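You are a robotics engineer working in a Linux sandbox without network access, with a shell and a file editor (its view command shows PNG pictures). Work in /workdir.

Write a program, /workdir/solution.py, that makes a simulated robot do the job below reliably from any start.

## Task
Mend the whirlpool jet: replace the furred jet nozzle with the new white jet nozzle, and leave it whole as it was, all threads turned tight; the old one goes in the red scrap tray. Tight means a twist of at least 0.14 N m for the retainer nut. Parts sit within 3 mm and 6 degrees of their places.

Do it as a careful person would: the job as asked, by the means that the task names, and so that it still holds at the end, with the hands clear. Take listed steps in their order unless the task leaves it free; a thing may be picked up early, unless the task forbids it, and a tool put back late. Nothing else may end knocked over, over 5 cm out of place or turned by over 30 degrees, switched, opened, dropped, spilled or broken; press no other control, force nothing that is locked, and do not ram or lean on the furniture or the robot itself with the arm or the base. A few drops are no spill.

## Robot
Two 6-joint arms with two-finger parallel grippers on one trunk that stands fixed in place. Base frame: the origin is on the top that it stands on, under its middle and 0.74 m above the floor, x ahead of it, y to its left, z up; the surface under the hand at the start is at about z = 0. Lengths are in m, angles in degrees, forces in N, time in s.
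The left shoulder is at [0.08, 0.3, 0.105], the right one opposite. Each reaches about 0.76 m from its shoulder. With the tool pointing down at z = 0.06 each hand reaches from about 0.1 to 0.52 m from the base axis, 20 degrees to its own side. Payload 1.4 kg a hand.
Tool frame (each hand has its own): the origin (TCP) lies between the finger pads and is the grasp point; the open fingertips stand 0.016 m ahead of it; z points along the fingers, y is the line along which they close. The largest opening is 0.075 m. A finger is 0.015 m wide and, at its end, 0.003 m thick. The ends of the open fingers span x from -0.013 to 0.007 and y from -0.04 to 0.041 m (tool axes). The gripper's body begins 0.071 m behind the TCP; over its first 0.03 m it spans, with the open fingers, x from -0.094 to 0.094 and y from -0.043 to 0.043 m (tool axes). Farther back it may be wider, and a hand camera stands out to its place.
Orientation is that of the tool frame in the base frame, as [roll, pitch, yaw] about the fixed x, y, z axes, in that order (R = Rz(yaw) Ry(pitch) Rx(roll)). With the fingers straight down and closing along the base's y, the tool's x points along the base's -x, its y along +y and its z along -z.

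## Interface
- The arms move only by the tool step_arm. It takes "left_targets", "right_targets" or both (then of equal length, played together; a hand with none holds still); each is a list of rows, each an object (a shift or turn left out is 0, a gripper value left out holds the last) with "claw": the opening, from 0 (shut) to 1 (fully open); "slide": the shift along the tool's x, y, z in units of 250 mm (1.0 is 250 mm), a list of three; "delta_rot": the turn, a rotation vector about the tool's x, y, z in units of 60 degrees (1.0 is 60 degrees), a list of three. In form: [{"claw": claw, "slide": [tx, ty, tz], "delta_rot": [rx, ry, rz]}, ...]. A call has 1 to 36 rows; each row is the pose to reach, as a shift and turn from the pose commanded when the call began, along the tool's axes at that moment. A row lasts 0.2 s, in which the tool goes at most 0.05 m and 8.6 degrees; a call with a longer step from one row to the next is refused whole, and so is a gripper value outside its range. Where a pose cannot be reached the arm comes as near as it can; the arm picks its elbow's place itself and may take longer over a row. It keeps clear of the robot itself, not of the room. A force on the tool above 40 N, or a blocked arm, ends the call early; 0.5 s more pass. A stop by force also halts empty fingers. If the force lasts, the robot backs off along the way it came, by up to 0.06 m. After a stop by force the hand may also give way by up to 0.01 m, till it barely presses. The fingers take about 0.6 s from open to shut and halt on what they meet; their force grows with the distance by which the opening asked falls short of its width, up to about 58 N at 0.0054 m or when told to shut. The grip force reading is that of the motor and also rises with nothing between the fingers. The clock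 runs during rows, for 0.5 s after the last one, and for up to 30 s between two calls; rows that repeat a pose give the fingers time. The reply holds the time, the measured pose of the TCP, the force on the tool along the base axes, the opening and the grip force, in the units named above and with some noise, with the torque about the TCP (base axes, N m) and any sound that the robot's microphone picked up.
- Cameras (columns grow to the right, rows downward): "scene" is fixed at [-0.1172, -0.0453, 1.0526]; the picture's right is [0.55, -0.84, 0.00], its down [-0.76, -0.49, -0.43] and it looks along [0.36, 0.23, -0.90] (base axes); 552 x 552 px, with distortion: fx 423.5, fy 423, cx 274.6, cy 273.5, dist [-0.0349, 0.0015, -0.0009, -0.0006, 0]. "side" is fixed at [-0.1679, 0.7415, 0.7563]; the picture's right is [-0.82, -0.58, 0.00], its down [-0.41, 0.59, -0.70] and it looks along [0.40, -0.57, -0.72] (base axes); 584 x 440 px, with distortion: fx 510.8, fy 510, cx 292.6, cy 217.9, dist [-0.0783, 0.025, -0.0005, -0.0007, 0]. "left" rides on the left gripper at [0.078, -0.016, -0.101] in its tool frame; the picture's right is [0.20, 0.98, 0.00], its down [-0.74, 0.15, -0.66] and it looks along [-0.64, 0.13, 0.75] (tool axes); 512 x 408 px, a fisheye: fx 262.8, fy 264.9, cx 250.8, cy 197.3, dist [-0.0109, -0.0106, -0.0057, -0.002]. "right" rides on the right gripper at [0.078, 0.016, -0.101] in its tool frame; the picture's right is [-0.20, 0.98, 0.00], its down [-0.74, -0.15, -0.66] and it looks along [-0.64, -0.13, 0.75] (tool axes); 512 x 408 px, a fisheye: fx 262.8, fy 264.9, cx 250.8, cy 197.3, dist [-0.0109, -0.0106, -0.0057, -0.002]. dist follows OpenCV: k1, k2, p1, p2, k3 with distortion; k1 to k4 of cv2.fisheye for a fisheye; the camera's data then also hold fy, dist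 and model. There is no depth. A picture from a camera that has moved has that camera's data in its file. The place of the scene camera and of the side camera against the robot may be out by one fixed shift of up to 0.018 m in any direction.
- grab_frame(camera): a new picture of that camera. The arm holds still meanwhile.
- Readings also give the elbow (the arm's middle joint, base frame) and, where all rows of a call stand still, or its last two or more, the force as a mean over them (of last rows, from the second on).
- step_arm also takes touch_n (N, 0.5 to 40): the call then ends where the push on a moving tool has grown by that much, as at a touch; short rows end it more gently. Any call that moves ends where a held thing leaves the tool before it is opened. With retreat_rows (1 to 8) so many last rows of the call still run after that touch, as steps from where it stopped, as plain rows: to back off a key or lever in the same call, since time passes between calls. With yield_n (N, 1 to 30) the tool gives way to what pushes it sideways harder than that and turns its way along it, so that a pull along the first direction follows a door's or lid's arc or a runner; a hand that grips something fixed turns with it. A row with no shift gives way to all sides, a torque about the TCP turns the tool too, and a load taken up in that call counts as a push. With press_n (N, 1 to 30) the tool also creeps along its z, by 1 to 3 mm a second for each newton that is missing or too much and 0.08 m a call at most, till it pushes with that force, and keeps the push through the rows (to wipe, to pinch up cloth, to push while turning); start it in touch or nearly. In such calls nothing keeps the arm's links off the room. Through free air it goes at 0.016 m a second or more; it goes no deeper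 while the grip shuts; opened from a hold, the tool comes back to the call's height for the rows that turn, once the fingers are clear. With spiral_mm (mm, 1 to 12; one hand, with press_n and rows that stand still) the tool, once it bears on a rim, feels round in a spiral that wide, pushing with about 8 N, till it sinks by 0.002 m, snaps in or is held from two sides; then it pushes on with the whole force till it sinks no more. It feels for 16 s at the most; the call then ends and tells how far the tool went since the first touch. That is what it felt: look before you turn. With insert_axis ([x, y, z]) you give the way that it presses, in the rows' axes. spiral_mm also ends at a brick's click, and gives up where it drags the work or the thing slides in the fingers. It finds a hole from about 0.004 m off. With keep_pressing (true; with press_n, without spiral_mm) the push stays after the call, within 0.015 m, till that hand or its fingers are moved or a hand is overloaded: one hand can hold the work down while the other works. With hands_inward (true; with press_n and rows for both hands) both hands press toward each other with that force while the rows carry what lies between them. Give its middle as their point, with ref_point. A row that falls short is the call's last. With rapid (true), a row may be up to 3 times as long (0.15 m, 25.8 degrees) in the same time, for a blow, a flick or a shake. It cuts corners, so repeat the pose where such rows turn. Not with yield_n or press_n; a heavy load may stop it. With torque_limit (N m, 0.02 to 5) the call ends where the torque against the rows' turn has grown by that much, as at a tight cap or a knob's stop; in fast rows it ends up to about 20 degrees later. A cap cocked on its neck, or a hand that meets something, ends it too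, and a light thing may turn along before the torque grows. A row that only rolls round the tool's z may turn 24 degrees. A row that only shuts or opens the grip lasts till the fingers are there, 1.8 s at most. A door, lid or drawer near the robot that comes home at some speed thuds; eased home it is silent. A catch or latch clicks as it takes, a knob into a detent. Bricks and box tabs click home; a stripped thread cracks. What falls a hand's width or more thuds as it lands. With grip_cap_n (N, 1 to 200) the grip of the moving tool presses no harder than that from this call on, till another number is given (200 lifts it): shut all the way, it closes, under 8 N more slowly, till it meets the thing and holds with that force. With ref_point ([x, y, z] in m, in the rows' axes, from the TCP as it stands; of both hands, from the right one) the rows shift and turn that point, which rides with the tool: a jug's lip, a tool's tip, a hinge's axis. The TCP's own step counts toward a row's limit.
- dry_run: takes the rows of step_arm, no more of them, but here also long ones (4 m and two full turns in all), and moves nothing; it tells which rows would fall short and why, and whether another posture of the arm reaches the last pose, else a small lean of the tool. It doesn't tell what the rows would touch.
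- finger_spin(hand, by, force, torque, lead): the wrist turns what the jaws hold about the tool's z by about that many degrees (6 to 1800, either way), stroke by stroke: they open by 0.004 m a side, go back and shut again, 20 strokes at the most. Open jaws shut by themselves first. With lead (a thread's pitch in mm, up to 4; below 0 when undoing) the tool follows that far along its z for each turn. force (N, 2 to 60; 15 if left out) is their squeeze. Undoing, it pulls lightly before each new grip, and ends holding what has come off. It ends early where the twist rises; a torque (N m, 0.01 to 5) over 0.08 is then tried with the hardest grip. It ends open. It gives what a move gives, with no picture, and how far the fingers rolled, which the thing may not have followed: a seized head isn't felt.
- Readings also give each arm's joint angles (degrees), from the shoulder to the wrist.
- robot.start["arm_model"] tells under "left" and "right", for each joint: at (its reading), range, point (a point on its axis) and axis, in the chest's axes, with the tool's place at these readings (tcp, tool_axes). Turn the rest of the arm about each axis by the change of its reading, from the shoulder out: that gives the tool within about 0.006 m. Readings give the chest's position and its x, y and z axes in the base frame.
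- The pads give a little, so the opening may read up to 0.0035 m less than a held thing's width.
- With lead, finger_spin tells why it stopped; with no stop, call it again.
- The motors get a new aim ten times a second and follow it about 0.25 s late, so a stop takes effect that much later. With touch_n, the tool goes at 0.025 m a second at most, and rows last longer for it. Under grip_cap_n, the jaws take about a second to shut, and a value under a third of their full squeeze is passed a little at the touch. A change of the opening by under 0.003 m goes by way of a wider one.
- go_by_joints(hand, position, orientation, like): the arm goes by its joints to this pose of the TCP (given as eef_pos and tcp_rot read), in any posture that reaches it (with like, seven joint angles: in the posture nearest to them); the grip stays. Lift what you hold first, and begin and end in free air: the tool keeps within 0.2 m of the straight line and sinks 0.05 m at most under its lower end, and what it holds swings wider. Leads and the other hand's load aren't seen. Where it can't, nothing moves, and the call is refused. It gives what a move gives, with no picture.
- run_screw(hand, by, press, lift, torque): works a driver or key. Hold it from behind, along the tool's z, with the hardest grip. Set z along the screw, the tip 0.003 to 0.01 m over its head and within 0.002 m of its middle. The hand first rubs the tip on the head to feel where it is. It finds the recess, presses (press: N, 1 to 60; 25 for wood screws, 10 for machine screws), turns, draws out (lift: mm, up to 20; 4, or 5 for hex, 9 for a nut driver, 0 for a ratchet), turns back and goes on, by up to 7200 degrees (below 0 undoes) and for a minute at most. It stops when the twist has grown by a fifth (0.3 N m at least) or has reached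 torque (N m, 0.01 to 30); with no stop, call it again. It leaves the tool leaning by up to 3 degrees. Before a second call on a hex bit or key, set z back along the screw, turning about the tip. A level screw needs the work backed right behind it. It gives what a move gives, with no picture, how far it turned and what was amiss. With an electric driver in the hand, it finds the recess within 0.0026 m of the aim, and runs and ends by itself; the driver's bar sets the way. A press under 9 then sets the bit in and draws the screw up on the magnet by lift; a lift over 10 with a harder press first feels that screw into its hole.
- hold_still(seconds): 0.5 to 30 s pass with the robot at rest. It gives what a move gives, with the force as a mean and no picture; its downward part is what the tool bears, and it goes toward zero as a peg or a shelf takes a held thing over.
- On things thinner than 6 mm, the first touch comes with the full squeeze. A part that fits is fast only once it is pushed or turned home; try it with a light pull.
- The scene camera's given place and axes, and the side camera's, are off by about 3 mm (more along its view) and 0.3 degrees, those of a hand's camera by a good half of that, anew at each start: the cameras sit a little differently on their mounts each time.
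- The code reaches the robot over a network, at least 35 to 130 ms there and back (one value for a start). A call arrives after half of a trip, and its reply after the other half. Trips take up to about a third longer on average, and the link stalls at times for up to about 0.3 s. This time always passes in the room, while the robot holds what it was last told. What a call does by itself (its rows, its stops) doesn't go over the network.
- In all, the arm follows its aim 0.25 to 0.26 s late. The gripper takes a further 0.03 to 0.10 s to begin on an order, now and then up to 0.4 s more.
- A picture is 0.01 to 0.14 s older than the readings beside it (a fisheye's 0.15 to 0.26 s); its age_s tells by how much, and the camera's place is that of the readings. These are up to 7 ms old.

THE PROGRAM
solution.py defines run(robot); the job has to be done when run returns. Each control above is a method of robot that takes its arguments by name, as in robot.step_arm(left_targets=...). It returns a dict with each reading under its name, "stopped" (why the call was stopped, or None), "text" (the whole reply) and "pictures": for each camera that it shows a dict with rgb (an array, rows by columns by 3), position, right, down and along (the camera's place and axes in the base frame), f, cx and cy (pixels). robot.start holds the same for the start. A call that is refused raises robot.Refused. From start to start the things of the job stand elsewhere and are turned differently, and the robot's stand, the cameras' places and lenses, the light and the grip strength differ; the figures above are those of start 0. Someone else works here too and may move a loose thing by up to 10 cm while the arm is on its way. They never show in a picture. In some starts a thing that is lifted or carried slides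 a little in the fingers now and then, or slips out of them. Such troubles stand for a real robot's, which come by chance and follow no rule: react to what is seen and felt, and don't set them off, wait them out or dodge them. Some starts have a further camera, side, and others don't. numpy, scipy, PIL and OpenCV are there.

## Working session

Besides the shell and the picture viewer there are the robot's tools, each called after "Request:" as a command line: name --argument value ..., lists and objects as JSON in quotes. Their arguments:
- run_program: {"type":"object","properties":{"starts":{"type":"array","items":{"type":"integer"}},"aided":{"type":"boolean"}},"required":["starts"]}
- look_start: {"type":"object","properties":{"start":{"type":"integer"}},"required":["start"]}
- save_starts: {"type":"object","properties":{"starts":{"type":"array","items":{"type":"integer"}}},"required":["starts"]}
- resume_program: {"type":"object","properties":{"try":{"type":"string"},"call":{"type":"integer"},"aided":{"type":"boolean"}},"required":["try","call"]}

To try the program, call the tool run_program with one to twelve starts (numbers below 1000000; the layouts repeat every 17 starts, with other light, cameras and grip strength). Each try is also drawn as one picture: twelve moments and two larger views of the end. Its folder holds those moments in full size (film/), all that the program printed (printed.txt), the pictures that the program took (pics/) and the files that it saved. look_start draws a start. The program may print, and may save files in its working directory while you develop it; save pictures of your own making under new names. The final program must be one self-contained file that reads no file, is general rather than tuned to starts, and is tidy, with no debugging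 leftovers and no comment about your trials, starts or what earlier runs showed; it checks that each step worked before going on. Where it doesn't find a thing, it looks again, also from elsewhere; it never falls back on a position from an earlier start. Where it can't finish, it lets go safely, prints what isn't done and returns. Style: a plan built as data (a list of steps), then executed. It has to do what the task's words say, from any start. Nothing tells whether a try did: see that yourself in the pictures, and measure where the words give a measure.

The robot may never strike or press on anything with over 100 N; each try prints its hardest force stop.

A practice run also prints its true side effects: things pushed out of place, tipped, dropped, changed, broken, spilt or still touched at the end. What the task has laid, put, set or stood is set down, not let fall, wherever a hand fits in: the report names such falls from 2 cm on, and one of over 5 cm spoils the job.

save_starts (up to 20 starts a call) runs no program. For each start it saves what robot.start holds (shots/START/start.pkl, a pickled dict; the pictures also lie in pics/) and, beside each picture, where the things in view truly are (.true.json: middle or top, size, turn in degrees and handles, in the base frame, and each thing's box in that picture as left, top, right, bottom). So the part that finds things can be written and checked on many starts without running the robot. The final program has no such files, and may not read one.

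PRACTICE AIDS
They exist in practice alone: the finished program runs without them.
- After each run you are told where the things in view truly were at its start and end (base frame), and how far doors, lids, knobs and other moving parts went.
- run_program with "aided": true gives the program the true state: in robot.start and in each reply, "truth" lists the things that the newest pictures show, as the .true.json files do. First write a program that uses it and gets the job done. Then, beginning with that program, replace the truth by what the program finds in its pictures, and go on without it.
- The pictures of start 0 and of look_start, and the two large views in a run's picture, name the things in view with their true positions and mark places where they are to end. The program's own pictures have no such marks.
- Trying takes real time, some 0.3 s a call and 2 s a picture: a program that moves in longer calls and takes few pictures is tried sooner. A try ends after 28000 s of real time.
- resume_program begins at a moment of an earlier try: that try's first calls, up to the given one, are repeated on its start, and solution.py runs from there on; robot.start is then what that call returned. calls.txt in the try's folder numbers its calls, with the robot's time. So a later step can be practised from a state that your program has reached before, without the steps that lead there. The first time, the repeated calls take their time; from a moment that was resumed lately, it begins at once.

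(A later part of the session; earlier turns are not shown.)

```bash
cd /workdir && cat src/p4_arm.py src/p5_job.py
```

```text
# ---------------------------------------------------------------- the arm

FINGER = millimetres((15.5, -6.5, 7, 3), (-8, -25, 8, 6.5), (-40, -66, 11, 22), (-62, -86, 11, 26))  # z, x, x, thickness
FINGER_EDGE = np.array(millimetres((7, 6.3, -7.7), (7, 2.3, 14.8), (6, 0, 15), (-6.2, 0, 14.5), (-28, 0, -15)))
PALM = millimetres((-94, 11), (-45, 45), (-100, -66))
WRIST = millimetres((-89, 1), (-45, 45), (-240, -100))
BALL = np.vstack([circle(1, 0, 12)[0], circle(0.7, 0.7, 6)[0], circle(0.7, -0.7, 6)[0], Z, -Z])
PAD = 10 * MM           # the pads hold a part this far ahead of the TCP
FULL_OPENING = 75 * MM
OUT_OF_REACH = 'the arm cannot reach there'


def finger_pieces(opening):
    """The convex pieces of both fingers, as points on their surface."""
    pieces = []
    for side in (-1, 1):
        for near, far in zip(FINGER[:-1], FINGER[1:]):
            pieces.append(np.array([[x, side * (opening / 2 + y), z]
                                    for z, back, front, thickness in np.linspace(near, far, 5)
                                    for x in np.linspace(back, front, 4) for y in (0, thickness)]))
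    return pieces


def finger_outline(opening):
    return joined([polyline((FINGER_EDGE + opening / 2 * Y) * [1, side, 1], 1.5 * MM) for side in (-1, 1)])


def box_points(box):
    return grid(*[np.linspace(low, high, 5) for low, high in box])


class Chain:
    """Kinematics of the six joints of one arm."""

    JOINTS = [0, 1, 3, 4, 5, 6]

    def __init__(self, start, hand):
        model, chest = start['arm_model'][hand], np.array(start['chest position'])
        self.home, self.limits, self.points, self.axes = (
            np.array(model[key], float)[self.JOINTS] for key in ('at', 'range', 'point', 'axis'))
        self.points, self.axes = self.points + chest, unit(self.axes)
        self.tool = frame(model['tcp'] + chest, Rotation.from_matrix(np.array(model['tool_axes']).T).as_matrix())
        self.base = self.points[0] * [1, 1, 0]

    def links(self, joints):
        """The tool's pose, and a point and the direction of each joint's axis."""
        pose, points, axes = np.eye(4), [], []
        for point, axis, angle in zip(self.points, self.axes, joints - self.home):
            points.append(apply(pose, point))
            axes.append(pose[:3, :3] @ axis)
            rotation = turn(axis * angle)
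            pose = pose @ frame(point - rotation @ point, rotation)
        return pose @ self.tool, np.array(points), np.array(axes)

    def pose(self, joints):
        return self.links(joints)[0]

    def corrected(self, offsets, lift):
        """The chain with its joints so far off their readings; where it starts, the tool's place is read rightly."""
        other = copy.copy(self)
        other.home = self.home - offsets
        shift = self.tool[:3, 3] + lift * Z - other.pose(self.home)[:3, 3]
        other.points, other.tool, other.base = self.points + shift, shifted(self.tool, shift), self.base + shift * [1, 1, 0]
        return other

    def solve(self, goal, near=None):
        if near is None:
            near = self.home.copy()
            near[0] += self.axes[0, 2] * wrapped(heading(goal[:3, 3] - self.base) - heading(self.tool[:3, 3] - self.base))
        joints = np.array(near, float)
        for _ in range(50):
            pose, points, axes = self.links(joints)
            jacobian = np.r_[np.cross(axes, pose[:3, 3] - points).T, axes.T]
            miss = difference(pose, goal) * np.repeat([MM, np.pi / 180], 3)
            step = np.degrees(np.linalg.solve(jacobian.T @ jacobian + 1e-6 * np.eye(6), jacobian.T @ miss))
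            joints += step / max(1, abs(step).max() / 20)
            if abs(step).max() < 1e-3:
                break
        return joints


class Arm:
    """One arm: its moves, with the joints' friction and the errors of their readings allowed for."""

    FRICTION = np.array([0.18, 0.8, 0.88, 0.38, 0.6, 0.6])     # by about so much a joint stays short of its aim
    SLOWNESS = np.array([0, 0, 0, 0.8, 0.8, 0.8])               # by so many rows the wrist trails the other joints
    FINEST = np.array([0.09, 0.15, 0.08, 0.3, 0.35, 0.6])        # smaller corrections of a joint are not tried
    REST = 4                                                    # rows that the joints need to come to rest
    HELD_UP = 5.0                                               # a joint that stays so far short has met something
    LIMIT_MARGIN = 2.5
    MOST_ROWS = 24

    def __init__(self, robot, hand):
        self.robot, self.hand = robot, hand
        self.chain = Chain(robot.start, hand)   # as the robot reckons it
        self.actual = self.chain                # as the hand's camera shows it
        self.base = self.chain.base
        self.joints = self.chain.home
        self.friction, self.sag = self.FRICTION.copy(), np.zeros(6)
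        self.sounds = []
        self.read(robot.start)
        self.aim = self.joints.copy()
        self.opening = FULL_OPENING
        self.mount = self.given_mount = inverse(self.pose) @ View.given_pose(robot.start['pictures'][hand])

    def read(self, reply):
        self.reply = reply
        rotation = Rotation.from_euler('xyz', reply[self.hand + '_tcp_rot'], degrees=True).as_matrix()
        self.joints = self.chain.solve(frame(reply[self.hand + '_eef_pos'], rotation), self.joints)
        self.width = reply[self.hand + '_grip_width']
        self.sounds += [reply['heard']] if reply.get('heard') else []

    @property
    def pose(self):
        return self.actual.pose(self.joints)

    @property
    def twist(self):
        return self.reply[self.hand + '_torque'][2]

    def bearing(self, place):
        return heading(place - self.actual.base)

    def leeway(self, joints):
        """How far the joints are from the nearest of their stops."""
        low, high = self.chain.limits.T
        return np.minimum(joints - low, high - joints).min()

    def within_reach(self, pose):
        joints = self.actual.solve(pose)
        return self.leeway(joints) > self.LIMIT_MARGIN and abs(difference(self.actual.pose(joints), pose)).max() < 0.5

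    def eased(self, pose):
        """The pose, leaned as far as it takes to keep the wrist off its stop."""
        for _ in range(6):
            joints = self.actual.solve(pose)
            excess = joints[3] - (self.chain.limits[3, 1] - self.LIMIT_MARGIN - 0.5)
            if excess < 0.1:
                break
            axis = self.actual.links(joints)[2][3]
            pose = frame(pose[:3, 3], turn(-0.7 * excess * axis) @ pose[:3, :3])
        return pose

    def rows(self, path):
        """A path of the joints as rows for the robot; the turns run on past half a turn."""
        back, rows, last = inverse(self.chain.pose(self.aim)), [], np.zeros(3)
        for joints in path:
            step = back @ self.chain.pose(joints)
            ways = np.array([turn_of(step), turn_of(step) - 360 * unit(turn_of(step))])
            last = ways[length(ways - last).argmin()]
            rows.append({'claw': self.opening / FULL_OPENING, 'slide': (step[:3, 3] / 0.25).tolist(),
                         'delta_rot': (last / 60).tolist()})
        return rows

    def falls_short(self, path):
        """The last row of this path of the joints that the robot would not reach; 0 if it reaches all."""
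        text = self.robot.dry_run(**{self.hand + '_targets': self.rows(path)})['text']
        short = re.search(r'fall short: row ([\d, ]+)', text)
        return max(map(int, re.findall(r'\d+', short[1]))) if short else 0

    def keeps_off_itself(self, *poses):
        """Can the arm go from each of these poses to the next without meeting the robot?"""
        stations = [self.actual.solve(pose) for pose in poses]
        path = [stations[0]] + [joints for a, b in zip(stations[:-1], stations[1:]) for joints in np.linspace(a, b, 7)[1:]]
        lead_in = np.linspace(self.aim, stations[0], 5)[1:-1]
        return self.falls_short([*lead_in, *path]) <= len(lead_in)

    def can_take(self, pose, rise, margin):
        """Can the tool take this pose, coming down from so far above, and stray from it toward the robot by a margin?"""
        above = self.eased(shifted(pose, rise * Z))
        astray = [shifted(pose, margin * (unit((middle - pose[:3, 3]) * [1, 1, 0]) - Z)) for middle in (0, self.base)]
        return self.within_reach(pose) and self.within_reach(above) and self.keeps_off_itself(above, pose, *astray)

    def play(self, path, **options):
        """Aim the joints along a path. Returns why the robot stopped early, if it did."""
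        fine = [self.aim]
        for joints in path:
            step = difference(self.chain.pose(fine[-1]), self.chain.pose(joints))
            fine += list(np.linspace(fine[-1], joints, 2 + int(max(length(step[:3]) / 45, length(step[3:]) / 8.2)))[1:])
        for piece in batches(fine[1:], self.MOST_ROWS):
            self.read(self.robot.step_arm(**{self.hand + '_targets': self.rows(piece)}, **options))
            stopped = self.reply['stopped'] or ('out of reach' in self.reply['text'] and OUT_OF_REACH)
            if stopped:
                self.aim = self.joints.copy()
                return stopped
            self.aim = piece[-1]
        return None

    def follow(self, path, free=True, **options):
        """Take the joints along a path, each aimed ahead by what holds it back; slowly where the robot itself is close."""
        if self.leeway(path[-1]) < 0:
            return OUT_OF_REACH
        before, (low, high) = self.joints, self.chain.limits.T
        for slowdown, ahead in ((1, True), (4, True), (4, False)):
            steps = np.repeat(np.diff([before, *path], axis=0), slowdown, axis=0) / slowdown
            sides = np.sign(steps) * (abs(steps) * len(steps) > self.FINEST)
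            aims = before + np.cumsum(steps, axis=0) + ahead * (sides * self.friction + self.sag)
            aims = np.clip([*(aims + ahead * steps * self.SLOWNESS), aims[-1]], low + 1.5, high - 1.5)
            if not self.falls_short(aims[np.linspace(0, len(steps), min(len(aims), 36)).astype(int)]):
                break
        else:
            return OUT_OF_REACH
        stopped = self.play([*aims, *[aims[-1]] * (self.REST - 1)], **options)
        if free and not stopped:
            if abs(self.aim - self.joints)[:5].max() > self.HELD_UP:
                self.relax()
                return 'the arm has met something'
            if ahead:
                self.learn_friction(sides[-1], (self.joints - before) * sides[-1])
        return stopped

    def learn_friction(self, sides, ways):
        """Joints that have moved freely show how far they stay short of their aims."""
        error = (self.aim - self.joints - sides * self.friction - self.sag) * (sides != 0)
        astray = (abs(error) > 0.7) & (ways > 0.2)
        slight = np.clip(error, -0.4, 0.4) * (~astray & (ways < 3))
        sag = self.sag + 0.25 * slight
        self.sag = np.clip(sag, -0.8, 0.8)
        self.aim = self.aim - error * astray - (sag - self.sag)
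        self.friction = np.clip(self.friction + 0.12 * slight * sides, 0.5 * self.FRICTION, 1.6 * self.FRICTION)

    def through(self, poses, **options):
        """Take the tool through these poses. A wrist joint that would hardly move stays, and the others make up for it."""
        path = [self.joints]
        for pose in poses:
            path.append(self.actual.solve(pose, path[-1]))
        drift = np.array(path[1:]) - self.joints
        idle = (abs(drift).max(0) < self.FINEST) & (np.arange(6) >= 3)
        levers = self.levers()
        drift[:, :3] += np.linalg.solve(levers[:, :3], levers[:, idle] @ drift[:, idle].T).T
        return self.follow(self.joints + drift * ~idle, **options)

    def levers(self):
        """How far the tool goes for one degree of each joint."""
        pose, points, axes = self.actual.links(self.joints)
        return np.radians(np.cross(axes, pose[:3, 3] - points).T)

    def line(self, goal, pace=25 * MM, **options):
        """Go straight to a pose, by pace in each row."""
        now = self.pose
        way = difference(now, goal)
        count = 1 + int(max(length(way[:3]) * MM / pace, length(way[3:]) / 7))
        return self.through([frame(now[:3, 3] + share * way[:3] * MM, turn(share * way[3:]) @ now[:3, :3])
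                             for share in np.arange(1, count + 1) / count], **options)

    def swing(self, goal, pace):
        """Go to a pose with all joints turning evenly."""
        target, way = self.actual.solve(goal), difference(self.pose, goal)
        count = 1 + int(max(length(way[:3]) * MM / pace, abs(target - self.joints).max() / 7, length(way[3:]) / 7))
        return self.follow(np.linspace(self.joints, target, count + 1)[1:])

    def settle(self, goal, tolerance, tries=3):
        """Correct the tool's pose till it is that close to the goal; its height counts less."""
        for _ in range(tries):
            miss = difference(self.pose, goal)
            if length(miss[:3] * [1, 1, 0.5]) * MM < tolerance and length(miss[3:5]) < 0.8:
                break
            self.through([goal])

    def relax(self):
        """Stop pushing on what the hand touches."""
        self.play([self.joints + self.sag] * 2)

    def set_fingers(self, opening, rows=3, **options):
        self.opening = opening
        self.play([self.aim] * rows, **options)

    def surface(self, opening):
        """Points on the hand, in the tool's frame."""
        camera = self.mount[:3, 3] + box_points([(-16 * MM, 16 * MM)] * 3)[::4]
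        stalk = np.linspace(self.mount[:3, 3], [0, 0, -0.11], 5)
        return np.vstack([*finger_pieces(opening), box_points(PALM), box_points(WRIST), camera, stalk])

    def motor(self, pose):
        """Points on the wrist's motor, which stands out from the hand away from the arm's base."""
        wrist = apply(pose, np.mean(WRIST, axis=1))
        outward = unit((wrist - self.base) * [1, 1, 0])
        return np.vstack([wrist + reach * outward + 35 * MM * BALL for reach in (55 * MM, 100 * MM)])

    def look(self):
        """A picture of the hand's camera, with the hand masked."""
        picture = self.robot.grab_frame(camera=self.hand)['pictures'][self.hand]
        self.joints = self.chain.solve(View.given_pose(picture) @ inverse(self.given_mount), self.joints)
        view, pose = View(picture, self.pose @ self.mount), self.pose
        for piece in [*finger_pieces(self.width), box_points(PALM), box_points(WRIST)]:
            view.hide(apply(pose, piece), 4)
        return view

    def hide_in(self, view):
        """Mask this arm in a picture of a fixed camera."""
        pose, points, _ = self.chain.links(self.chain.solve(self.pose, self.joints))
        knuckles = [self.base, *points[1:4], apply(pose, np.mean(WRIST, axis=1))]
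        for a, b in zip(knuckles[:-1], knuckles[1:]):
            view.hide(np.vstack([a + 45 * MM * BALL, b + 45 * MM * BALL]), 1)
        view.hide(apply(pose, self.surface(self.width)), 2)
< truncated lines 298-319 >
...e(-120, 121, 10)
FOOT_HALF, FOOT_TOP = np.array([36, 100]) * MM, 8 * MM      # the plate on which an arm stands
BENCH = grid(np.arange(0.0, 0.52, 4 * MM), np.arange(-0.6, 0.6, 4 * MM), [0.0])


class Workplace:
    """The robot at the bench: what it knows of the things there, and how it looks and moves among them."""

    def __init__(self, robot):
        self.robot = robot
        self.arms = [Arm(robot, hand) for hand in ('left', 'right')]
        self.scene_shift = np.zeros(3)      # how far the scene camera is from its given place
        self.overview = []                  # the pictures from which the table is mapped
        self.table = Table([])
        self.side = np.inf                  # the y at which the table ends; beyond it there may be a wall
        self.jet = None                     # the middle of the plate's top, as last seen
        self.level_jet = None               # the same, over all the survey's views
        self.tray = None
        self.fitted = [FURRED, NUT, RING]   # the parts on the jet
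        self.places = {}                    # the poses of the loose parts
        self.held = None
        self.in_hand = None                 # the held part's pose in the tool's frame
        self.as_gripped = None              # the same when the fingers shut
        self.failed_grips = []              # poses of the tool in which it did not get hold of a loose part
        self.failed_spots = []              # places at which a part could not be set down

    # ---- obstacles

    def stack(self):
        middle = self.jet[:3, 3]
        return [Block.round(middle, BOSS_RADIUS, PLATE_TOP + BOSS_HEIGHT)] + [
            Block.round(middle, part.radius, PLATE_TOP + part.seat + part.height) for part in self.fitted]

    def things(self, without=()):
        """What is known to stand on the table."""
        blocks = [Block(frame(arm.base), FOOT_HALF, FOOT_TOP) for arm in self.arms]
        if self.jet is not None:
            blocks += [Block(self.jet, PLATE_HALF, PLATE_TOP), Block(self.jet, BOARD_HALF, BOARD_TOP), *self.stack()]
        if self.tray is not None and 'tray' not in without:
            blocks.append(Block(self.tray, TRAY_HALF, TRAY_RIM))
        for part, pose in self.places.items():
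            if part not in without:
                hull = apply(pose, part.hull)
                blocks.append(Block.round(hull.mean(0), length((hull - hull.mean(0))[:, :2]).max(), hull[:, 2].max()))
        return blocks

    def blocks(self, without=()):
        mast = [Block.round(np.zeros(3), 30 * MM, 1.0), Block.round(np.zeros(3), 52 * MM, 50 * MM)]
        shoulders = [Block.round(arm.base, 45 * MM, 0.05 if 'shoulders' in without else 0.2) for arm in self.arms]
        wall = [Block(frame((self.side + np.sign(self.side)) * Y), np.ones(2), 1.0)] if np.isfinite(self.side) else []
        return self.things(without) + mast + shoulders + wall

    def map_table(self):
        self.table = Table([self.without_things(view) for view in self.overview], self.side)

    def body(self, opening=None):
        """Points on the hand and on what it holds, should that slide, in the tool's frame."""
        points = self.arm.surface(self.arm.width if opening is None else opening)
        if self.held is None:
            return points
        return np.vstack([points, apply(self.in_hand, self.held.hull[::3]) + SLIDE * Z])

    def room(self, tools, body, without=()):
        """For each pose of the tool, the least distance from the hand to an obstacle; what is unknown counts less."""
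        points = np.array([np.vstack([apply(tool, body), self.arm.motor(tool)]) for tool in tools])
        known = np.min([block.distance(points).min(-1) for block in self.blocks(without)], axis=0)
        unknown = self.table.distance(points).min(-1)
        return np.minimum(known, np.where(unknown < 0, 0.3 * unknown, unknown) + 3 * MM)

    def in_sight(self, eye, part, pose):
        """The share of the part that no other thing hides from the eye."""
        marks = apply(pose, part.hull[::5]) + 2 * MM * Z
        rays = marks[:, None] + np.linspace(0.04, 0.7, 24)[:, None] * (eye - marks)[:, None]
        return np.mean(np.min([block.distance(rays).min(-1) for block in self.things([part, 'tray'])], axis=0) > 0)

    # ---- moving

    def choose(self, tools, merits, body, without=(), rise=0.0):
        """Which of these poses of the tool is best, counting the room round the hand there and on its way up?"""
        room = np.min([self.room([shifted(tool, lift * Z) for tool in tools], body, without)
                       for lift in np.linspace(0, rise, 1 + int(rise / (25 * MM)))], axis=0)
        merits = merits + np.minimum(room, ROOMY) + 2 * np.minimum(room - 4 * MM, 0)
        options = [(index, margin) for index in np.flatnonzero(room > CRAMPED) for margin in (12 * MM, 6 * MM, 0)]
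        for index, margin in sorted(options, key=lambda option: -merits[option[0]] - option[1]):
            if self.arm.can_take(tools[index], rise, margin):
                return index
        raise Trouble('the hand has no room there')

    def travel(self, goal, pace=25 * MM):
        """Up as far as needed, across, and down to a pose."""
        arm = self.arm
        goal = arm.eased(goal)
        stations = self.route([arm.pose, goal])
        if not arm.keeps_off_itself(*stations):
            stations = self.route([arm.pose, self.outward(arm.pose), self.outward(goal), goal])
        if stations[0][2, 3] - arm.pose[2, 3] > 3 * MM:
            self.expect(arm.line(stations[0], pace))
        for station in stations[1:]:
            self.expect(arm.swing(station, pace))
        if stations[-1][2, 3] - goal[2, 3] > 3 * MM:
            self.expect(arm.line(goal, pace))

    def outward(self, pose):
        """The pose moved away from the arm's base and the mast to where the hand can turn freely."""
        for middle in (np.zeros(3), self.arm.base):
            away = (pose[:3, 3] - middle) * [1, 1, 0]
            pose = shifted(pose, max(0, ELBOW_ROOM - length(away)) * unit(away))
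        return pose

    def route(self, poses):
        """The poses raised to the least common height at which the way between them is clear."""
        arm, body, routes = self.arm, self.body(), []
        lowest = max(pose[2, 3] for pose in poses)
        for height in np.arange(lowest, max(lowest + MM, 0.25), 8 * MM):
            stations = [arm.eased(shifted(pose, (height - pose[2, 3]) * Z)) for pose in poses]
            joints = [arm.actual.solve(pose) for pose in stations]
            tools = [arm.actual.pose(step) for a, b in zip(joints[:-1], joints[1:]) for step in np.linspace(a, b, 16)]
            over_table = min(apply(tool, body)[:, 2].min() for tool in tools)
            room = min(self.room(tools, body, ['shoulders']).min(), over_table - 32 * MM, 10 * MM)
            routes.append((room - 0.02 * height, stations))
            if room >= 10 * MM:
                break
        return max(routes, key=lambda route: route[0])[1]

    def expect(self, stopped):
        """Check that a move ran to its end and that nothing was lost on the way."""
        if self.held is not None and self.arm.width < self.held.width - 6 * MM:
            part, self.held = self.held, None
            if part not in self.fitted:
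                self.places[part] = frame((self.arm.pose @ self.in_hand)[:3, 3] * [1, 1, 0])
            raise Trouble(f'the {part.name} slipped out of the fingers')
        if stopped:
            raise Trouble(stopped)

    def rise(self, height, pace=12 * MM):
        self.expect(self.arm.line(self.arm.eased(shifted(self.arm.pose, height * Z)), pace))

    # ---- looking

    def look(self):
        """A picture of the hand's camera in which the hand and what it holds are masked."""
        view = self.arm.look()
        if self.held is not None:
            self.see_held(view)
            view.hide(apply(self.arm.pose @ self.in_hand, self.held.hull), 4)
        return view

    def look_at(self, place, heights, part=WHITE, near=None):
        """Take the hand's camera to where it would show a part at this place, if it can with the tool turned as in near."""
        arm = self.arm
        near = arm.pose if near is None else near
        tools = [frame(place * [1, 1, 0] + height * Z, downward(arm.bearing(place) + yaw)) @ frame(back * X)
                 for yaw in YAWS[::2] for back in (0, -30 * MM, 35 * MM) for height in heights]
        merits = np.array([0.03 * self.in_sight(apply(tool, arm.mount[:3, 3]), part, frame(place)) - 0.05 * tool[2, 3]
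                           - 5e-5 * length(difference(tool, near)[3:]) - 0.05 * length(tool[:2, 3] - place[:2])
                           for tool in tools])
        if self.held is None:
            arm.opening = FULL_OPENING
        tools = [arm.eased(tool) for tool in tools]
        self.travel(tools[self.choose(tools, merits, self.body(arm.opening or None))])
        return self.look()

    def look_about(self, start):
        """Pairs of pictures, the hand's and the scene camera's, that cover the table outward from a place."""
        places = patch(start * [1, 1, 0], 2 * REACH, 0.14)
        reach = length(places - self.arm.base)
        places = places[(reach > 0.1) & (reach < REACH - 0.05) & (places[:, 0] > 0.03)
                        & (self.table.read(self.table.to_beyond, places) > 0)]
        for place in sorted(places, key=lambda place: length(place - start))[:12]:
            with suppress(Trouble):
                yield [self.look_at(place, (0.13, 0.16)), self.look_from_above()]

    def look_from_above(self, pictures=None):
        picture = (pictures or self.robot.grab_frame(camera='scene')['pictures'])['scene']
        view = View(picture, shifted(View.given_pose(picture), self.scene_shift))
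        for arm in self.arms:
            arm.hide_in(view)
        return view

    def without_things(self, view, without=()):
        masked = view.copy()
        for block in self.things(without):
            masked.hide(block.hull, 2)
        return masked

    def see_held(self, view):
        """The held part may have slid or pivoted between the pads: take a new pose where that fits clearly better."""
        def fit(angle):
            pivot = frame(PAD * Z, turn(angle * Y)) @ frame(-PAD * Z)
            guess = self.arm.pose @ pivot @ self.as_gripped @ frame(-6 * MM * Z)
            return fit_part(view, self.held, guess, (5 * MM, MM, 12 * MM), (3, 0.6, 4, 0.6, 1.5))

        _, unchanged = view.fit(self.held.outline, self.arm.pose @ self.in_hand, np.full(6, 0.01), reaches=[1.5])
        (pose, share), least = fit(0), max(0.45, unchanged + 0.1)
        if max(share, unchanged) < 0.45:
            (pose, share), least = best_of(map(fit, (-10, 10, -20, 20, -30, 30))), 0.65
        if share > least:
            self.in_hand = inverse(self.arm.pose) @ pose

    def see_jet(self, view):
        """Take the jet's pose from a picture of the hand's camera, if it shows clearly there."""
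        masked = view.copy()
        for block in self.stack():
            masked.hide(block.hull)
        pose, share = fit_plate(masked, self.jet)
        if share < 0.7:
            again = find_plate(masked, self.jet[:3, 3]) if self.level_jet is None else fit_plate(masked, self.level_jet)
            pose, share = best_of([(pose, share), again])
        clear = share > 0.55 and (self.level_jet is None or abs(difference(pose, self.level_jet)).max() < 6)
        if clear:
            self.jet = pose
        return clear

    def on_jet(self, height, yaw=0.0, jet=None):
        """A frame on the jet's axis, at this height over the plate and turned by yaw from the arm's bearing."""
        jet = self.jet if jet is None else jet
        return frame(apply(jet, height * Z), aligning(Z, jet[:3, 2]) @ turn((self.arm.bearing(jet[:3, 3]) + yaw) * Z))

    def see_fitted(self, view, part):
        """How far (mm) the part stands above its seat, how far off the axis (mm) and how tilted; None if not there."""
        seat = self.on_jet(part.seat)
        pose, share = fit_part(view, part, shifted(seat, 3 * MM * Z), (3 * MM, 3 * MM, 6 * MM), (1, 1, 4, 1.5, 1.5))
        miss = inverse(seat) @ pose
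        sight = apply(inverse(seat), view.eye) - miss[:3, 3]
        foot = miss[:3, 3] - sight * (miss[:2, 3] @ sight[:2]) / (sight[:2] @ sight[:2])
        return (foot[2] / MM, length(foot[:2]) / MM, angle_between(miss[:3, 2], Z)) if share > 0.4 else None

    def see_tray(self, views):
        pose, score = best_of(find_rectangle(view, view.red, TRAY_HALF, 0.7 * TRAY_RIM, BENCH) for view in views)
        if score > 0.6:
            self.tray = pose
        return score > 0.6

    def possible(self, part, places):
        """Those of the places at which the part can stand: on the table and not inside another thing."""
        aside = np.min([block.distance(places + 10 * MM * Z) for block in self.blocks([part, 'tray'])], axis=0)
        return places[np.minimum(aside, self.table.read(self.table.to_beyond, places)) > 0.2 * part.radius]

    def likely_places(self, part, views):
        """Places where the part may stand, the likeliest first."""
        places = self.possible(part, patch(self.arm.base, REACH, 2.5 * MM))
        sightings, maps = [], []
        for view in views:
            view = self.without_things(view, [part, 'tray'])
            near = view.overlooks(places)
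            scores = np.zeros(len(places))
            scores[near] = part_scores(view.copy(), part, np.eye(3), places[near])
            maps.append((view, scores))
            sightings += peaks(places, scores, 0.3)
        merits = []
        for place in sightings:
            close = length(places - place) < 12 * MM
            votes = [scores[close].max() for view, scores in maps
                     if view.sees(place + part.hull).mean() > 0.8 and view.overlooks(place)]
            merits.append((sum(votes) + 0.35) / (len(votes) + 1))
        ranked = []
        for index in np.argsort(-np.array(merits)):
            if merits[index] > 0.35 and all(length(sightings[index] - place) > 25 * MM for place in ranked):
                ranked.append(sightings[index])
        return ranked

    def see_loose(self, view, part, reach):
        """Find the part within reach of its last known place."""
        guess = self.places[part]
        if self.in_sight(view.eye, part, guess) < 1:
            view = view.copy()
            view.hide(Block(self.jet, PLATE_HALF, PLATE_TOP).hull, 2)
        places = self.possible(part, patch(guess[:3, 3], reach, 1.5 * MM))
        for place in peaks(places, part_scores(view, part, guess[:3, :3], places, 2), 0.2):
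            pose, share = fit_part(view, part, frame(place, guess[:3, :3]), (3 * MM,) * 3, (4, 4, 2.5, 1, 1))
            if share > 0.5:
                self.places[part] = frame(pose[:3, 3], guess[:3, :3])
                return True
        return False
```

```bash
cd /workdir && sed -n 295,310p src/p4_arm.py; sed -n 1,16p src/p5_job.py
```

```text
        for a, b in zip(knuckles[:-1], knuckles[1:]):
            view.hide(np.vstack([a + 45 * MM * BALL, b + 45 * MM * BALL]), 1)
        view.hide(apply(pose, self.surface(self.width)), 2)
        view.hide(self.motor(pose), 1)

    def find_fingers(self, view):
        """How far the fingers show from where the camera's mount puts them, in the tool's frame; None if unclear."""
        bare = View(view.lens)
        bare.pose = self.mount
        outline = finger_outline(FULL_OPENING)
        shifts = grid(span(5 * MM, 0.5 * MM), span(5 * MM, 0.5 * MM), span(4 * MM, MM))
        rough = frame(shifts[bare.edge_scores(*outline, shifts).argmax()])
        pose, share = bare.fit(lambda eye: outline, rough, np.array([2, 2, 2, 0.2, 0.2, 0.2]))
        return pose[:3, 3] if share > 0.7 else None


# ---------------------------------------------------------------- knowing where things are

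ROOMY = 18 * MM             # more clearance than this is no better
CRAMPED = -5 * MM           # the hand's shape is taken generously, but less clearance than this will not do
SLIDE = 16 * MM             # a carried part may sink so far in the fingers
SURVEY_HEIGHT = 0.16
ELBOW_ROOM = 0.19           # this far from its base the arm can turn its hand any way
REACH = 0.52
YAWS = np.arange(-120, 121, 10)
FOOT_HALF, FOOT_TOP = np.array([36, 100]) * MM, 8 * MM      # the plate on which an arm stands
BENCH = grid(np.arange(0.0, 0.52, 4 * MM), np.arange(-0.6, 0.6, 4 * MM), [0.0])


class Workplace:
```

```bash
cd /workdir && sed -n 1,300p src/p6_steps.py
```

```text
# ---------------------------------------------------------------- the steps

ATTEMPTS = 4                # at each step
STROKE = 95                 # the hand turns the nut from so far on one side to so far on the other
PITCH = 2.1 * MM
SLACK = 3.7 * MM            # a part that stops no higher than this over its goal has gone in
SNUG, TIGHT = 0.13, 0.42    # N m; the second is a reading, which includes the wrist's friction


def grip_pose(part, lean=0.0):
    """The tool's pose in the frame of the part that it holds."""
    return frame(part.grasp * Z, turn(lean * Y) @ downward(0)) @ frame(-PAD * Z)


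class Job(Workplace):
    """The steps of the job. Each checks its own result and raises Trouble if it may have to be done again."""

    # ---- survey

    def take(self, arm):
        self.arm = arm
        self.map_table()

    def glimpse(self, arm, swing):
        """A picture of the scene camera, taken while this arm is swung toward the middle."""
        self.take(arm)
        bearing = -swing * np.sign(arm.base[1])
        self.travel(frame(arm.base + turn(bearing * Z) @ (ELBOW_ROOM * X) + SURVEY_HEIGHT * Z, downward(bearing)))
        view = self.look_from_above()
        self.travel(arm.chain.tool)
        return view

    def jet_is_at(self, guess):
        """Look closely with the nearer hand."""
        self.take(min(self.arms, key=lambda arm: length(arm.base - guess[:3, 3])))
        view = self.look_at(guess[:3, 3], [SURVEY_HEIGHT])
        masked = view.copy()
        masked.hide(apply(guess, RING.hull), 0)
        pose, share = find_plate(masked, guess[:3, 3])
        if share > 0.55 and fit_part(view, RING, pose, (3 * MM,) * 3, (2, 2, 2, 1, 1))[1] > 0.4:
            self.jet = pose
            self.map_table()
        else:
            self.travel(self.arm.chain.tool)
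        return self.jet is not None

    def find_jet(self):
        self.overview, doubtful = [self.look_from_above(self.robot.start['pictures'])], []
        for view in chain(self.overview[:], (self.glimpse(arm, swing) for swing in (40, 65) for arm in self.arms)):
            self.overview = [view]
            guess, score = find_rectangle(view, view.pale, PLATE_HALF, PLATE_TOP, BENCH)
            if score < 0.75:
                doubtful.append((score, guess))
            elif self.jet_is_at(guess):
                return
        if not any(self.jet_is_at(guess) for _, guess in sorted(doubtful, key=lambda fit: -fit[0])):
            raise Trouble('the jet was not found')

    def survey(self):
        """Look at the jet from several sides: that tells the arm's own errors and shows the table round about."""
        arm, shots, pictures = self.arm, [], self.overview[-1:]
        middle = self.jet[:3, 3] * [1, 1, 0]
        outward = unit(middle - arm.base)
        for yaw, shift, height in [(85, 0, 0.15), (0, 0.02, 0.16), (-85, 0, 0.15), (-40, 0, 0.13), (40, 0, 0.13)]:
            self.travel(frame(middle + shift * outward + height * Z, downward(arm.bearing(middle) + yaw)))
            view = arm.look()
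            if self.see_jet(view):
                shots.append((view, arm.joints, inverse(view.pose) @ self.jet))
            if abs(yaw) > 60:
                pictures.append(self.look_from_above())
        if len(shots) < 4:
            raise Trouble('the jet does not show clearly')
        self.calibrate(shots)
        for view, joints, _ in shots:
            view.pose = arm.actual.pose(joints) @ arm.mount
        places = patch(self.jet[:3, 3], 40 * MM, 2 * MM)
        pose, score = best_of(find_rectangle(view, view.pale, PLATE_HALF, PLATE_TOP, places) for view in pictures)
        if score > 0.5:
            self.scene_shift += self.jet[:3, 3] - pose[:3, 3]
            for view in pictures:
                view.pose = shifted(view.pose, self.jet[:3, 3] - pose[:3, 3])
        self.overview = [shot[0] for shot in shots] + pictures
        self.see_tray(self.overview)
        self.side = find_side([self.without_things(view) for view, *_ in shots], arm.base)
        self.map_table()

    def calibrate(self, shots):
        """Find the camera's mount and the joints' offsets with which all pictures show the jet level and at one place."""
        arm = self.arm
        shifts = [shift for shift in (arm.find_fingers(view) for view, *_ in shots) if shift is not None]
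        if shifts:
            arm.mount = shifted(arm.mount, -np.median(shifts, axis=0))

        def unpacked(guess):
            return arm.chain.corrected(guess[:6], guess[6] * MM), frame([*guess[7:9] * MM, PLATE_TOP], turn(guess[9] * Z))

        def misses(guess):
            actual, jet = unpacked(guess)
            off = np.array([difference(jet, actual.pose(joints) @ arm.mount @ seen) for _, joints, seen in shots])
            off[:, 5] = wrapped(off[:, 5], 180)
            return np.r_[(off / [1, 1, 0.6, 0.4, 0.4, 0.4]).ravel(), guess[:7] / [0.3, 0.7, 1.5, 3, 3, 3, 3]]

        start = np.r_[np.zeros(7), self.jet[:2, 3] / MM, heading(self.jet[:3, 0])]
        arm.actual, self.jet = unpacked(least_squares(misses, start, loss='soft_l1').x)
        self.level_jet = self.jet

    def find_tray(self):
        if self.tray is None and not any(self.see_tray(views) for views in self.look_about(self.jet[:3, 3])):
            raise Trouble('the tray was not found')

    def find_spare(self, part):
        self.locate(part, [self.overview])
        self.map_table()

    # ---- gripping and letting go

    def close_on(self, part, pose):
        """Shut the fingers on the part, which has this pose; they bring it to their middle."""
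        self.arm.set_fingers(0.0, 5, grip_cap_n=part.squeeze)
        if abs(self.arm.width - part.width) > 3.5 * MM:
            self.arm.set_fingers(part.opening)
            raise Trouble(f'the fingers did not close on the {part.name}')
        met = inverse(self.arm.pose) @ pose
        self.held = part
        self.in_hand = self.as_gripped = shifted(met, -met[1, 3] * Y)

    def grasp(self, part, pose, grip):
        """Lower the open fingers round the part and shut them."""
        self.expect(self.arm.line(pose @ grip, 6 * MM))
        if difference(pose @ grip, self.arm.pose)[2] > 6:
            raise Trouble(f'the fingers do not get round the {part.name}')
        self.arm.settle(pose @ grip, MM)
        self.close_on(part, pose)

    def let_go(self):
        part, self.held = self.held, None
        self.arm.relax()
        self.arm.set_fingers(part.opening)

    def lower(self, goal, most=14 * MM):
        """Lower the held part toward where the tool has this pose, till it bears. Returns how far above it stops."""
        arm = self.arm
        aim = arm.pose[2, 3] - goal[2, 3]
        while True:
            aim = max(aim - 5 * MM, -most)
            self.expect(arm.line(shifted(goal, aim * Z), 2.5 * MM, free=False))
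            above = arm.pose[2, 3] - goal[2, 3]
            if above - aim > 2.8 * MM or aim <= -most:
                return above

    # ---- taking the jet apart

    def grip_fitted(self, part, yaw=0.0):
        arm = self.arm
        arm.opening = part.opening
        clear = part.seat + part.height - part.grasp + 14 * MM
        self.travel(self.on_jet(clear, yaw) @ grip_pose(part))
        view = self.look()
        self.see_jet(view)
        seen = self.see_fitted(view, part)
        rise = np.clip(seen[0] * MM, 0, 10 * MM) if seen and part == NUT else 0
        self.grasp(part, self.on_jet(part.seat + rise, yaw), grip_pose(part))

    def lift_off(self, part):
        """Draw the held part up off the jet."""
        below = [other for other in self.fitted if other != part]
        top = max([BOSS_HEIGHT] + [other.seat + other.height for other in below])
        goal = self.on_jet(top + 12 * MM, heading((self.arm.pose @ self.in_hand)[:3, 0]) - self.arm.bearing(self.jet[:3, 3]))
        self.expect(self.arm.line(goal @ inverse(self.in_hand), 4 * MM))
        self.fitted = below

    def pull_off(self, part):
        if part in self.fitted:
            self.grip_fitted(part)
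            self.lift_off(part)

    def stroke(self, start, end, foot, climb, step=6.5, **options):
        """Turn the tool about the jet's axis, from yaw to yaw, as if it held the nut with its foot that high."""
        shares = np.linspace(0, 1, 2 + int(abs(end - start) / step))[1:]
        return self.arm.through([self.on_jet(foot + share * climb, start + share * (end - start), self.level_jet)
                                 @ grip_pose(NUT) for share in shares], **options)

    def nut_pose(self):
        """Yaw and height over the plate of a nut in the hand's usual grip."""
        pose = self.arm.pose @ inverse(grip_pose(NUT))
        return wrapped(heading(pose[:3, 0]) - self.arm.bearing(self.level_jet[:3, 3])), pose[2, 3] - PLATE_TOP

    def regrip(self, yaw, foot):
        arm = self.arm
        self.let_go()
        self.expect(self.stroke(self.nut_pose()[0], yaw, foot, 0, 7.5))
        pose = self.on_jet(foot, yaw, self.level_jet)
        arm.settle(pose @ grip_pose(NUT), 1.5 * MM, 2)
        self.close_on(NUT, pose)

    def unscrew(self, part):
        if part not in self.fitted:
            return
        self.grip_fitted(part, -STROKE)
        foot, climb = self.nut_pose()[1], PITCH * 2 * STROKE / 360
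        for _ in range(14):
            self.expect(self.stroke(self.nut_pose()[0], STROKE, self.nut_pose()[1], climb, free=False))
            before = self.arm.pose
            self.expect(self.arm.line(shifted(before, 7 * MM * Z), 4 * MM, free=False))
            if self.arm.pose[2, 3] - before[2, 3] > 4.5 * MM:
                self.lift_off(part)
                return
            foot = min(foot + climb, part.seat + 8 * MM)
            self.regrip(-STROKE, foot)
        raise Trouble('the nut does not come off')

    # ---- loose parts

    def best_pose(self, part, options, merits, without=()):
        """That of these poses in which the held part is best set down."""
        tools = [pose @ inverse(self.in_hand) for pose in options]
        return options[self.choose(tools, merits, self.arm.surface(part.opening), without, 0.08)]

    def hover(self, pose):
        """Hold the part over a pose. Returns a picture."""
        self.travel(shifted(pose, 32 * MM * Z) @ inverse(self.in_hand))
        return self.look()

    def set_down(self, part, pose):
        """Stand the held part in the pose below it. Returns a picture of it there."""
        arm = self.arm
        self.expect(arm.line(shifted(pose, 6 * MM * Z) @ inverse(self.in_hand), 8 * MM))
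        if self.lower(pose @ inverse(self.in_hand)) > 6 * MM:
            raise Trouble(f'something is in the way of the {part.name}')
        self.places[part] = frame((arm.pose @ self.in_hand)[:3, 3] * [1, 1, 0] + pose[2, 3] * Z)
        self.let_go()
        self.rise(part.height + 15 * MM)
        view = self.look()
        if self.see_loose(view, part, 15 * MM):
            return view
        self.locate(part)
        return self.look()

    def spots(self):
        """Bare places on the table, and how good each is for parking a part."""
        spots = patch(self.jet[:3, 3] * [1, 1, 0], 0.28, 12 * MM)
        reach = length(spots - self.arm.base)
        room = np.minimum(self.table.read(self.table.to_doubtful, spots) + 15 * MM,
                          np.min([block.distance(spots) for block in self.blocks()], axis=0))
        merits = (np.minimum(room, 75 * MM) - 0.06 * length(spots - self.jet[:3, 3])
                  - np.maximum(0, 0.17 - reach) - 0.3 * np.maximum(0, reach - 0.32)
                  - 0.5 * np.maximum(0, 0.19 - length(spots)) - 0.2 * np.maximum(0, 0.17 - abs(spots[:, 1] - self.side))
                  - 0.4 * np.maximum(0, 0.1 - self.table.read(self.table.to_beyond, spots)))
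        for failed in self.failed_spots:
            merits -= 0.05 * (length(spots - failed) < 0.09)
        best = [index for index in np.argsort(-merits) if room[index] > 45 * MM][:40]
        return spots[best], merits[best]

    def put_aside(self, part):
        self.fetch(part)
        spots, merits = self.spots()
        if not len(spots):
            raise Trouble('there is no room on the table')
        yaws = np.arange(-60, 61, 30)
        options = [frame(spot, turn((self.arm.bearing(spot) + yaw) * Z)) for spot in spots for yaw in yaws]
        upright = self.room([pose @ grip_pose(part) for pose in options], self.arm.surface(part.opening))
        merits = (merits[:, None] - 5e-5 * abs(yaws)).ravel() + 2 * np.minimum(upright - 8 * MM, 0)
        pose = self.best_pose(part, options, merits)
        self.failed_spots.append(pose[:3, 3])
        self.hover(pose)
        self.set_down(part, pose)
        self.failed_spots.pop()

    def scrap(self, part):
        self.fetch(part)
        ways = grid(YAWS, [0, -20, 20])
        for _ in range(4):
            self.find_tray()
            if not self.see_tray([self.look_at(self.tray[:3, 3], (0.12, 0.15)), self.look_from_above()]):
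                self.tray = None
                continue
            places = apply(self.tray, ways[:, 1:] * MM * Y) * [1, 1, 0] + TRAY_FLOOR * Z
            options = [frame(place, turn((self.arm.bearing(place) + yaw) * Z)) for place, yaw in zip(places, ways[:, 0])]
            pose = self.best_pose(part, options, -abs(ways) @ [5e-5, 1e-4], ['tray'])
            if in_tray(self.hover(pose), pose[:3, 3]):
                break
        else:
            raise Trouble('the tray does not show clearly')
        if not in_tray(self.set_down(part, pose), self.places[part][:3, 3]):
            raise Trouble(f'the {part.name} is not in the tray')

    def plan_grip(self, part):
        """The part's pose, turned about its axis to suit the hand, and the tool's pose in its frame."""
        arm, place = self.arm, self.places[part][:3, 3]
        ways = grid(YAWS, [0, -12, 12, -24, 24])
        poses = [frame(place, turn((arm.bearing(place) + yaw) * Z)) for yaw, _ in ways]
        tools = [pose @ grip_pose(part, lean) for pose, (_, lean) in zip(poses, ways)]
        sight = [self.in_sight(apply(tool, arm.mount[:3, 3]) + 20 * MM * Z, part, poses[0]) for tool in tools]
        failures = [sum(abs(difference(tool, failed)).max() < 15 for failed in self.failed_grips) for tool in tools]
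        merits = (0.006 * np.array(sight) - 0.015 * np.array(failures)
                  - ROOMY * (ways[:, 1] != 0) - abs(ways) @ [3e-5, 2e-4])
        best = self.choose(tools, merits, arm.surface(part.opening), [part], 0.06)
        return poses[best], grip_pose(part, ways[best, 1])
```

```bash
cd /workdir && sed -n 301,570p src/p6_steps.py
```

```text
    def confirm(self, part):
        """Look closely whether the part stands at or near its supposed place."""
        for _ in range(2):
            near = None
            with suppress(Trouble):
                near = np.matmul(*self.plan_grip(part))
            view = self.look_at(self.places[part][:3, 3], (0.085, 0.11, 0.14), part, near)
            if self.see_loose(view, part, 20 * MM):
                return True
            if not self.see_loose(view, part, 0.13):
                break
        return False

    def locate(self, part, pictures=()):
        """Make sure of a loose part's place; if it is not where it was, look about for it."""
        with suppress(Trouble):
            if part in self.places and self.confirm(part):
                return
        refuted = []
        last = self.places.pop(part, self.jet)[:3, 3]
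        for views in chain(pictures, self.look_about(last)):
            for place in self.likely_places(part, views)[:3]:
                if all(length(place - other) > 20 * MM for other in refuted):
                    self.places[part] = frame(place)
                    with suppress(Trouble):
                        if self.confirm(part):
                            return
                    refuted.append(place)
                    del self.places[part]
        raise Trouble(f'the {part.name} was not found')

    def approach(self, part):
        """Take the open fingers to just over the part, after it if it is moved. Returns its pose and the grip."""
        arm = self.arm
        for _ in range(4):
            self.locate(part)
            pose, grip = self.plan_grip(part)
            over = (part.height - part.grasp + 16 * MM) * Z
            arm.opening = part.opening
            self.travel(shifted(pose @ grip, over), 15 * MM)
            view = self.look()
            if self.see_loose(view, part, 10 * MM) or self.in_sight(view.eye, part, pose) < 0.7:
                if length(self.places[part][:2, 3] - pose[:2, 3]) < 6 * MM:
                    pose = frame(self.places[part][:3, 3], pose[:3, :3])
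                    arm.settle(shifted(pose @ grip, over), 2 * MM, 2)
                    return pose, grip
        raise Trouble(f'the {part.name} does not stay in its place')

    def fetch(self, part):
        """Have the part in the hand."""
        if self.held != part:
            pose, grip = self.approach(part)
            self.failed_grips.append(pose @ grip)
            self.grasp(part, pose, grip)
            self.failed_grips.pop()
            del self.places[part]
            self.rise(30 * MM, 8 * MM)
            self.look()

    # ---- putting the jet together

    def line_up(self, height, yaw):
        """Bring the held part down onto the jet's axis in short steps, looking before each, till its foot is that high."""
        for _ in range(3):
            for above in (9 * MM, 4 * MM, 0):
                self.expect(self.arm.line(self.on_jet(height + above, yaw) @ inverse(self.in_hand), 3 * MM))
                self.see_jet(self.look())
            miss = difference(self.arm.pose @ self.in_hand, self.on_jet(height, yaw))
            if not self.grip_is_true():
                raise Trouble(f'the {self.held.name} has shifted in the fingers')
            if length(miss[:2]) < 1.2 and length(miss[3:5]) < 1.5:
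                break

    def grip_is_true(self):
        miss = difference(inverse(grip_pose(self.held)), self.in_hand)
        return length(miss[3:5]) < 7 and abs(miss[0]) < 7 and abs(miss[2]) < 7

    def bring(self, part, yaw):
        """Hold the part over the jet. If it sits askew in the fingers, set it down and take it anew."""
        top = max([BOSS_HEIGHT] + [other.seat + other.height for other in self.fitted])
        for _ in range(ATTEMPTS):
            if self.held is None and self.fitted == [WHITE]:
                self.straighten(WHITE)
            self.fetch(part)
            if self.grip_is_true():
                self.travel(self.on_jet(top + 14 * MM, yaw) @ inverse(self.in_hand))
                self.see_jet(self.look())
                if self.grip_is_true():
                    return
            self.put_aside(part)
        raise Trouble(f'the {part.name} does not stay straight in the fingers')

    def rub(self, goal, above):
        """Move the held part in growing circles on the rim that stops it so far above its goal. True if it drops in."""
        for radius in np.arange(1.5, 5) * MM:
            path = [shifted(goal, point) for point in circle(radius, above - 3.5 * MM, 12)[0]]
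            self.expect(self.arm.through(path, free=False))
            if self.arm.pose[2, 3] - goal[2, 3] < above - 2 * MM:
                return True
        return False

    def insert(self, part, yaw, entry, rim, depth):
        """Lower the part onto the jet. Its foot is lined up at the height entry, may catch at rim and ends at depth."""
        self.bring(part, yaw)
        for _ in range(ATTEMPTS):
            self.line_up(entry + 3 * MM, yaw)
            self.arm.sounds.clear()
            goal = self.on_jet(depth, yaw) @ inverse(self.in_hand)
            above = self.lower(goal, 5 * MM)
            if SLACK < above < rim - depth + 5 * MM and self.rub(goal, above):
                above = self.lower(goal, 5 * MM)
            if above <= SLACK:
                self.fitted.append(part)
                return
        self.back_off()
        self.put_aside(part)
        raise Trouble(f'the {part.name} does not go into its place')

    def sits(self, part):
        """Look, from several sides if need be, whether the part sits in its place."""
        self.rise(max(0.115 - self.arm.pose[2, 3], 20 * MM))
        for yaw in (0, -50, 50):
            if yaw or length(self.arm.pose[:2, 3] - self.jet[:2, 3]) > 20 * MM:
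                self.travel(frame(self.jet[:3, 3] * [1, 1, 0] + 0.12 * Z, downward(self.arm.bearing(self.jet[:3, 3]) + yaw)))
            view = self.look()
            self.see_jet(view)
            seen = self.see_fitted(view, part)
            if seen and np.all(np.array(seen) < [1.8, 2.5, 5]):
                return True
        return False

    def pinch(self, part, yaw):
        """Close the fingers gently on a nozzle's stem, from below upward: that stands it up between them."""
        arm = self.arm
        arm.opening = 66 * MM
        self.travel(self.on_jet(part.seat + part.height - part.grasp + 14 * MM, yaw) @ grip_pose(part))
        self.see_jet(self.look())
        for opening, low in millimetres((66, 9), (56, 7), (48, 4), (40, 1), (30, 0)):
            arm.opening = opening
            self.expect(arm.line(self.on_jet(part.seat - low, yaw) @ grip_pose(part), 6 * MM, free=False, grip_cap_n=10))
        arm.set_fingers(0.0, 5)
        arm.set_fingers(50 * MM)

    def straighten(self, part):
        """Make sure that the nozzle stands upright in its socket."""
        yaws = [45, -45, 90, 0]
        while not self.sits(part):
            if not yaws:
                raise Trouble(f'the {part.name} does not sit in its place')
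            self.pinch(part, yaws.pop(0))

    def seat(self, part):
        self.pull_off(part)
        self.insert(part, 0, BOSS_HEIGHT, BOSS_HEIGHT, part.seat)
        self.let_go()
        self.straighten(part)

    def tighten(self):
        """Turn the nut on slowly. True once it stands against the full twist."""
        yaw, height = self.nut_pose()
        if not self.stroke(yaw, yaw - 30, height, 0, 1.2, free=False, torque_limit=2 * SNUG):
            return False
        yaw, height = self.nut_pose()
        for step in np.arange(1, 14) * 1.5:
            self.expect(self.stroke(yaw - step, yaw - step, height, 0, free=False))
            if self.arm.twist > TIGHT:
                return True
        return False

    def screw_on(self, part):
        self.unscrew(part)
        self.insert(part, STROKE, BOSS_HEIGHT + 8 * MM, BOSS_HEIGHT, part.seat + 6 * MM)
        foot, sink = part.seat + 6.5 * MM, PITCH * 2 * STROKE / 360
        for _ in range(14):
            yaw, height = self.nut_pose()
            if self.stroke(yaw, -STROKE, height - 3 * MM, -sink, free=False, torque_limit=SNUG):
                if self.nut_pose()[0] < 45 - STROKE:
                    self.regrip(20, foot)
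                if self.tighten():
                    break
            else:
                foot = max(foot - sink, part.seat)
            self.regrip(STROKE, foot)
        else:
            raise Trouble(f'the {part.name} does not get tight')
        self.let_go()
        if not self.sits(part):
            raise Trouble(f'the {part.name} is tight but not home')

    def snap_on(self, part):
        arm = self.arm
        self.pull_off(part)
        self.insert(part, 0, NUT.seat + NUT.height, NUT.seat + NUT.height, 3 * MM)
        home = self.on_jet(part.seat) @ inverse(self.in_hand)
        for depth in np.arange(8, 29, 4) * MM:
            if not arm.sounds:
                self.expect(arm.through([shifted(home, -depth * Z)] * 2, free=False))
        snapped = bool(arm.sounds)
        self.let_go()
        if not (snapped and self.sits(part)):
            raise Trouble(f'the {part.name} has not snapped home')

    # ---- after trouble, and at the end

    def back_off(self):
        """Get the hand out of whatever it was doing."""
        if self.held in self.fitted:
            self.let_go()
        self.arm.relax()
        self.arm.line(self.arm.eased(shifted(self.arm.pose, max(0, 0.135 - self.arm.pose[2, 3]) * Z)), 12 * MM)

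    def give_up(self):
        """Free the hand: set what it holds down on a bare spot, or else on whatever is below it."""
        for _ in range(ATTEMPTS):
            if self.held is not None:
                with suppress(Trouble, self.robot.Refused):
                    self.put_aside(self.held)
                self.back_off()
        if self.held is not None:
            with suppress(Trouble, self.robot.Refused):
                self.lower(shifted(self.arm.pose, -(self.arm.pose @ self.in_hand)[2, 3] * Z))
            self.let_go()
        with suppress(Trouble, self.robot.Refused):
            self.stand_clear()

    def stand_clear(self):
        self.arm.opening = FULL_OPENING
        self.rise(max(0, SURVEY_HEIGHT - self.arm.pose[2, 3]))


# ---------------------------------------------------------------- the plan

PLAN = [
    ('find the jet', Job.find_jet),
    ('survey the bench', Job.survey),
    ('find the scrap tray', Job.find_tray),
    ('find the white nozzle', Job.find_spare, WHITE),
    ('pull the trim ring off', Job.pull_off, RING),
    ('put the trim ring aside', Job.put_aside, RING),
    ('unscrew the retainer nut', Job.unscrew, NUT),
    ('put the retainer nut aside', Job.put_aside, NUT),
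    ('take the furred nozzle out', Job.pull_off, FURRED),
    ('put the furred nozzle in the scrap tray', Job.scrap, FURRED),
    ('seat the white nozzle', Job.seat, WHITE),
    ('screw the retainer nut on tight', Job.screw_on, NUT),
    ('snap the trim ring on', Job.snap_on, RING),
    ('stand clear', Job.stand_clear),
]


def attempt(job, title, step, *parts):
    for _ in range(ATTEMPTS):
        try:
            step(job, *parts)
            return True
        except (Trouble, job.robot.Refused) as trouble:
            print(f'{title}: {trouble}')
            job.back_off()
    return False


def run(robot):
    job = Job(robot)
    for index, entry in enumerate(PLAN):
        if not attempt(job, *entry):
            job.give_up()
            print('not done: ' + '; '.join(title for title, *_ in PLAN[index:]))
            return
```

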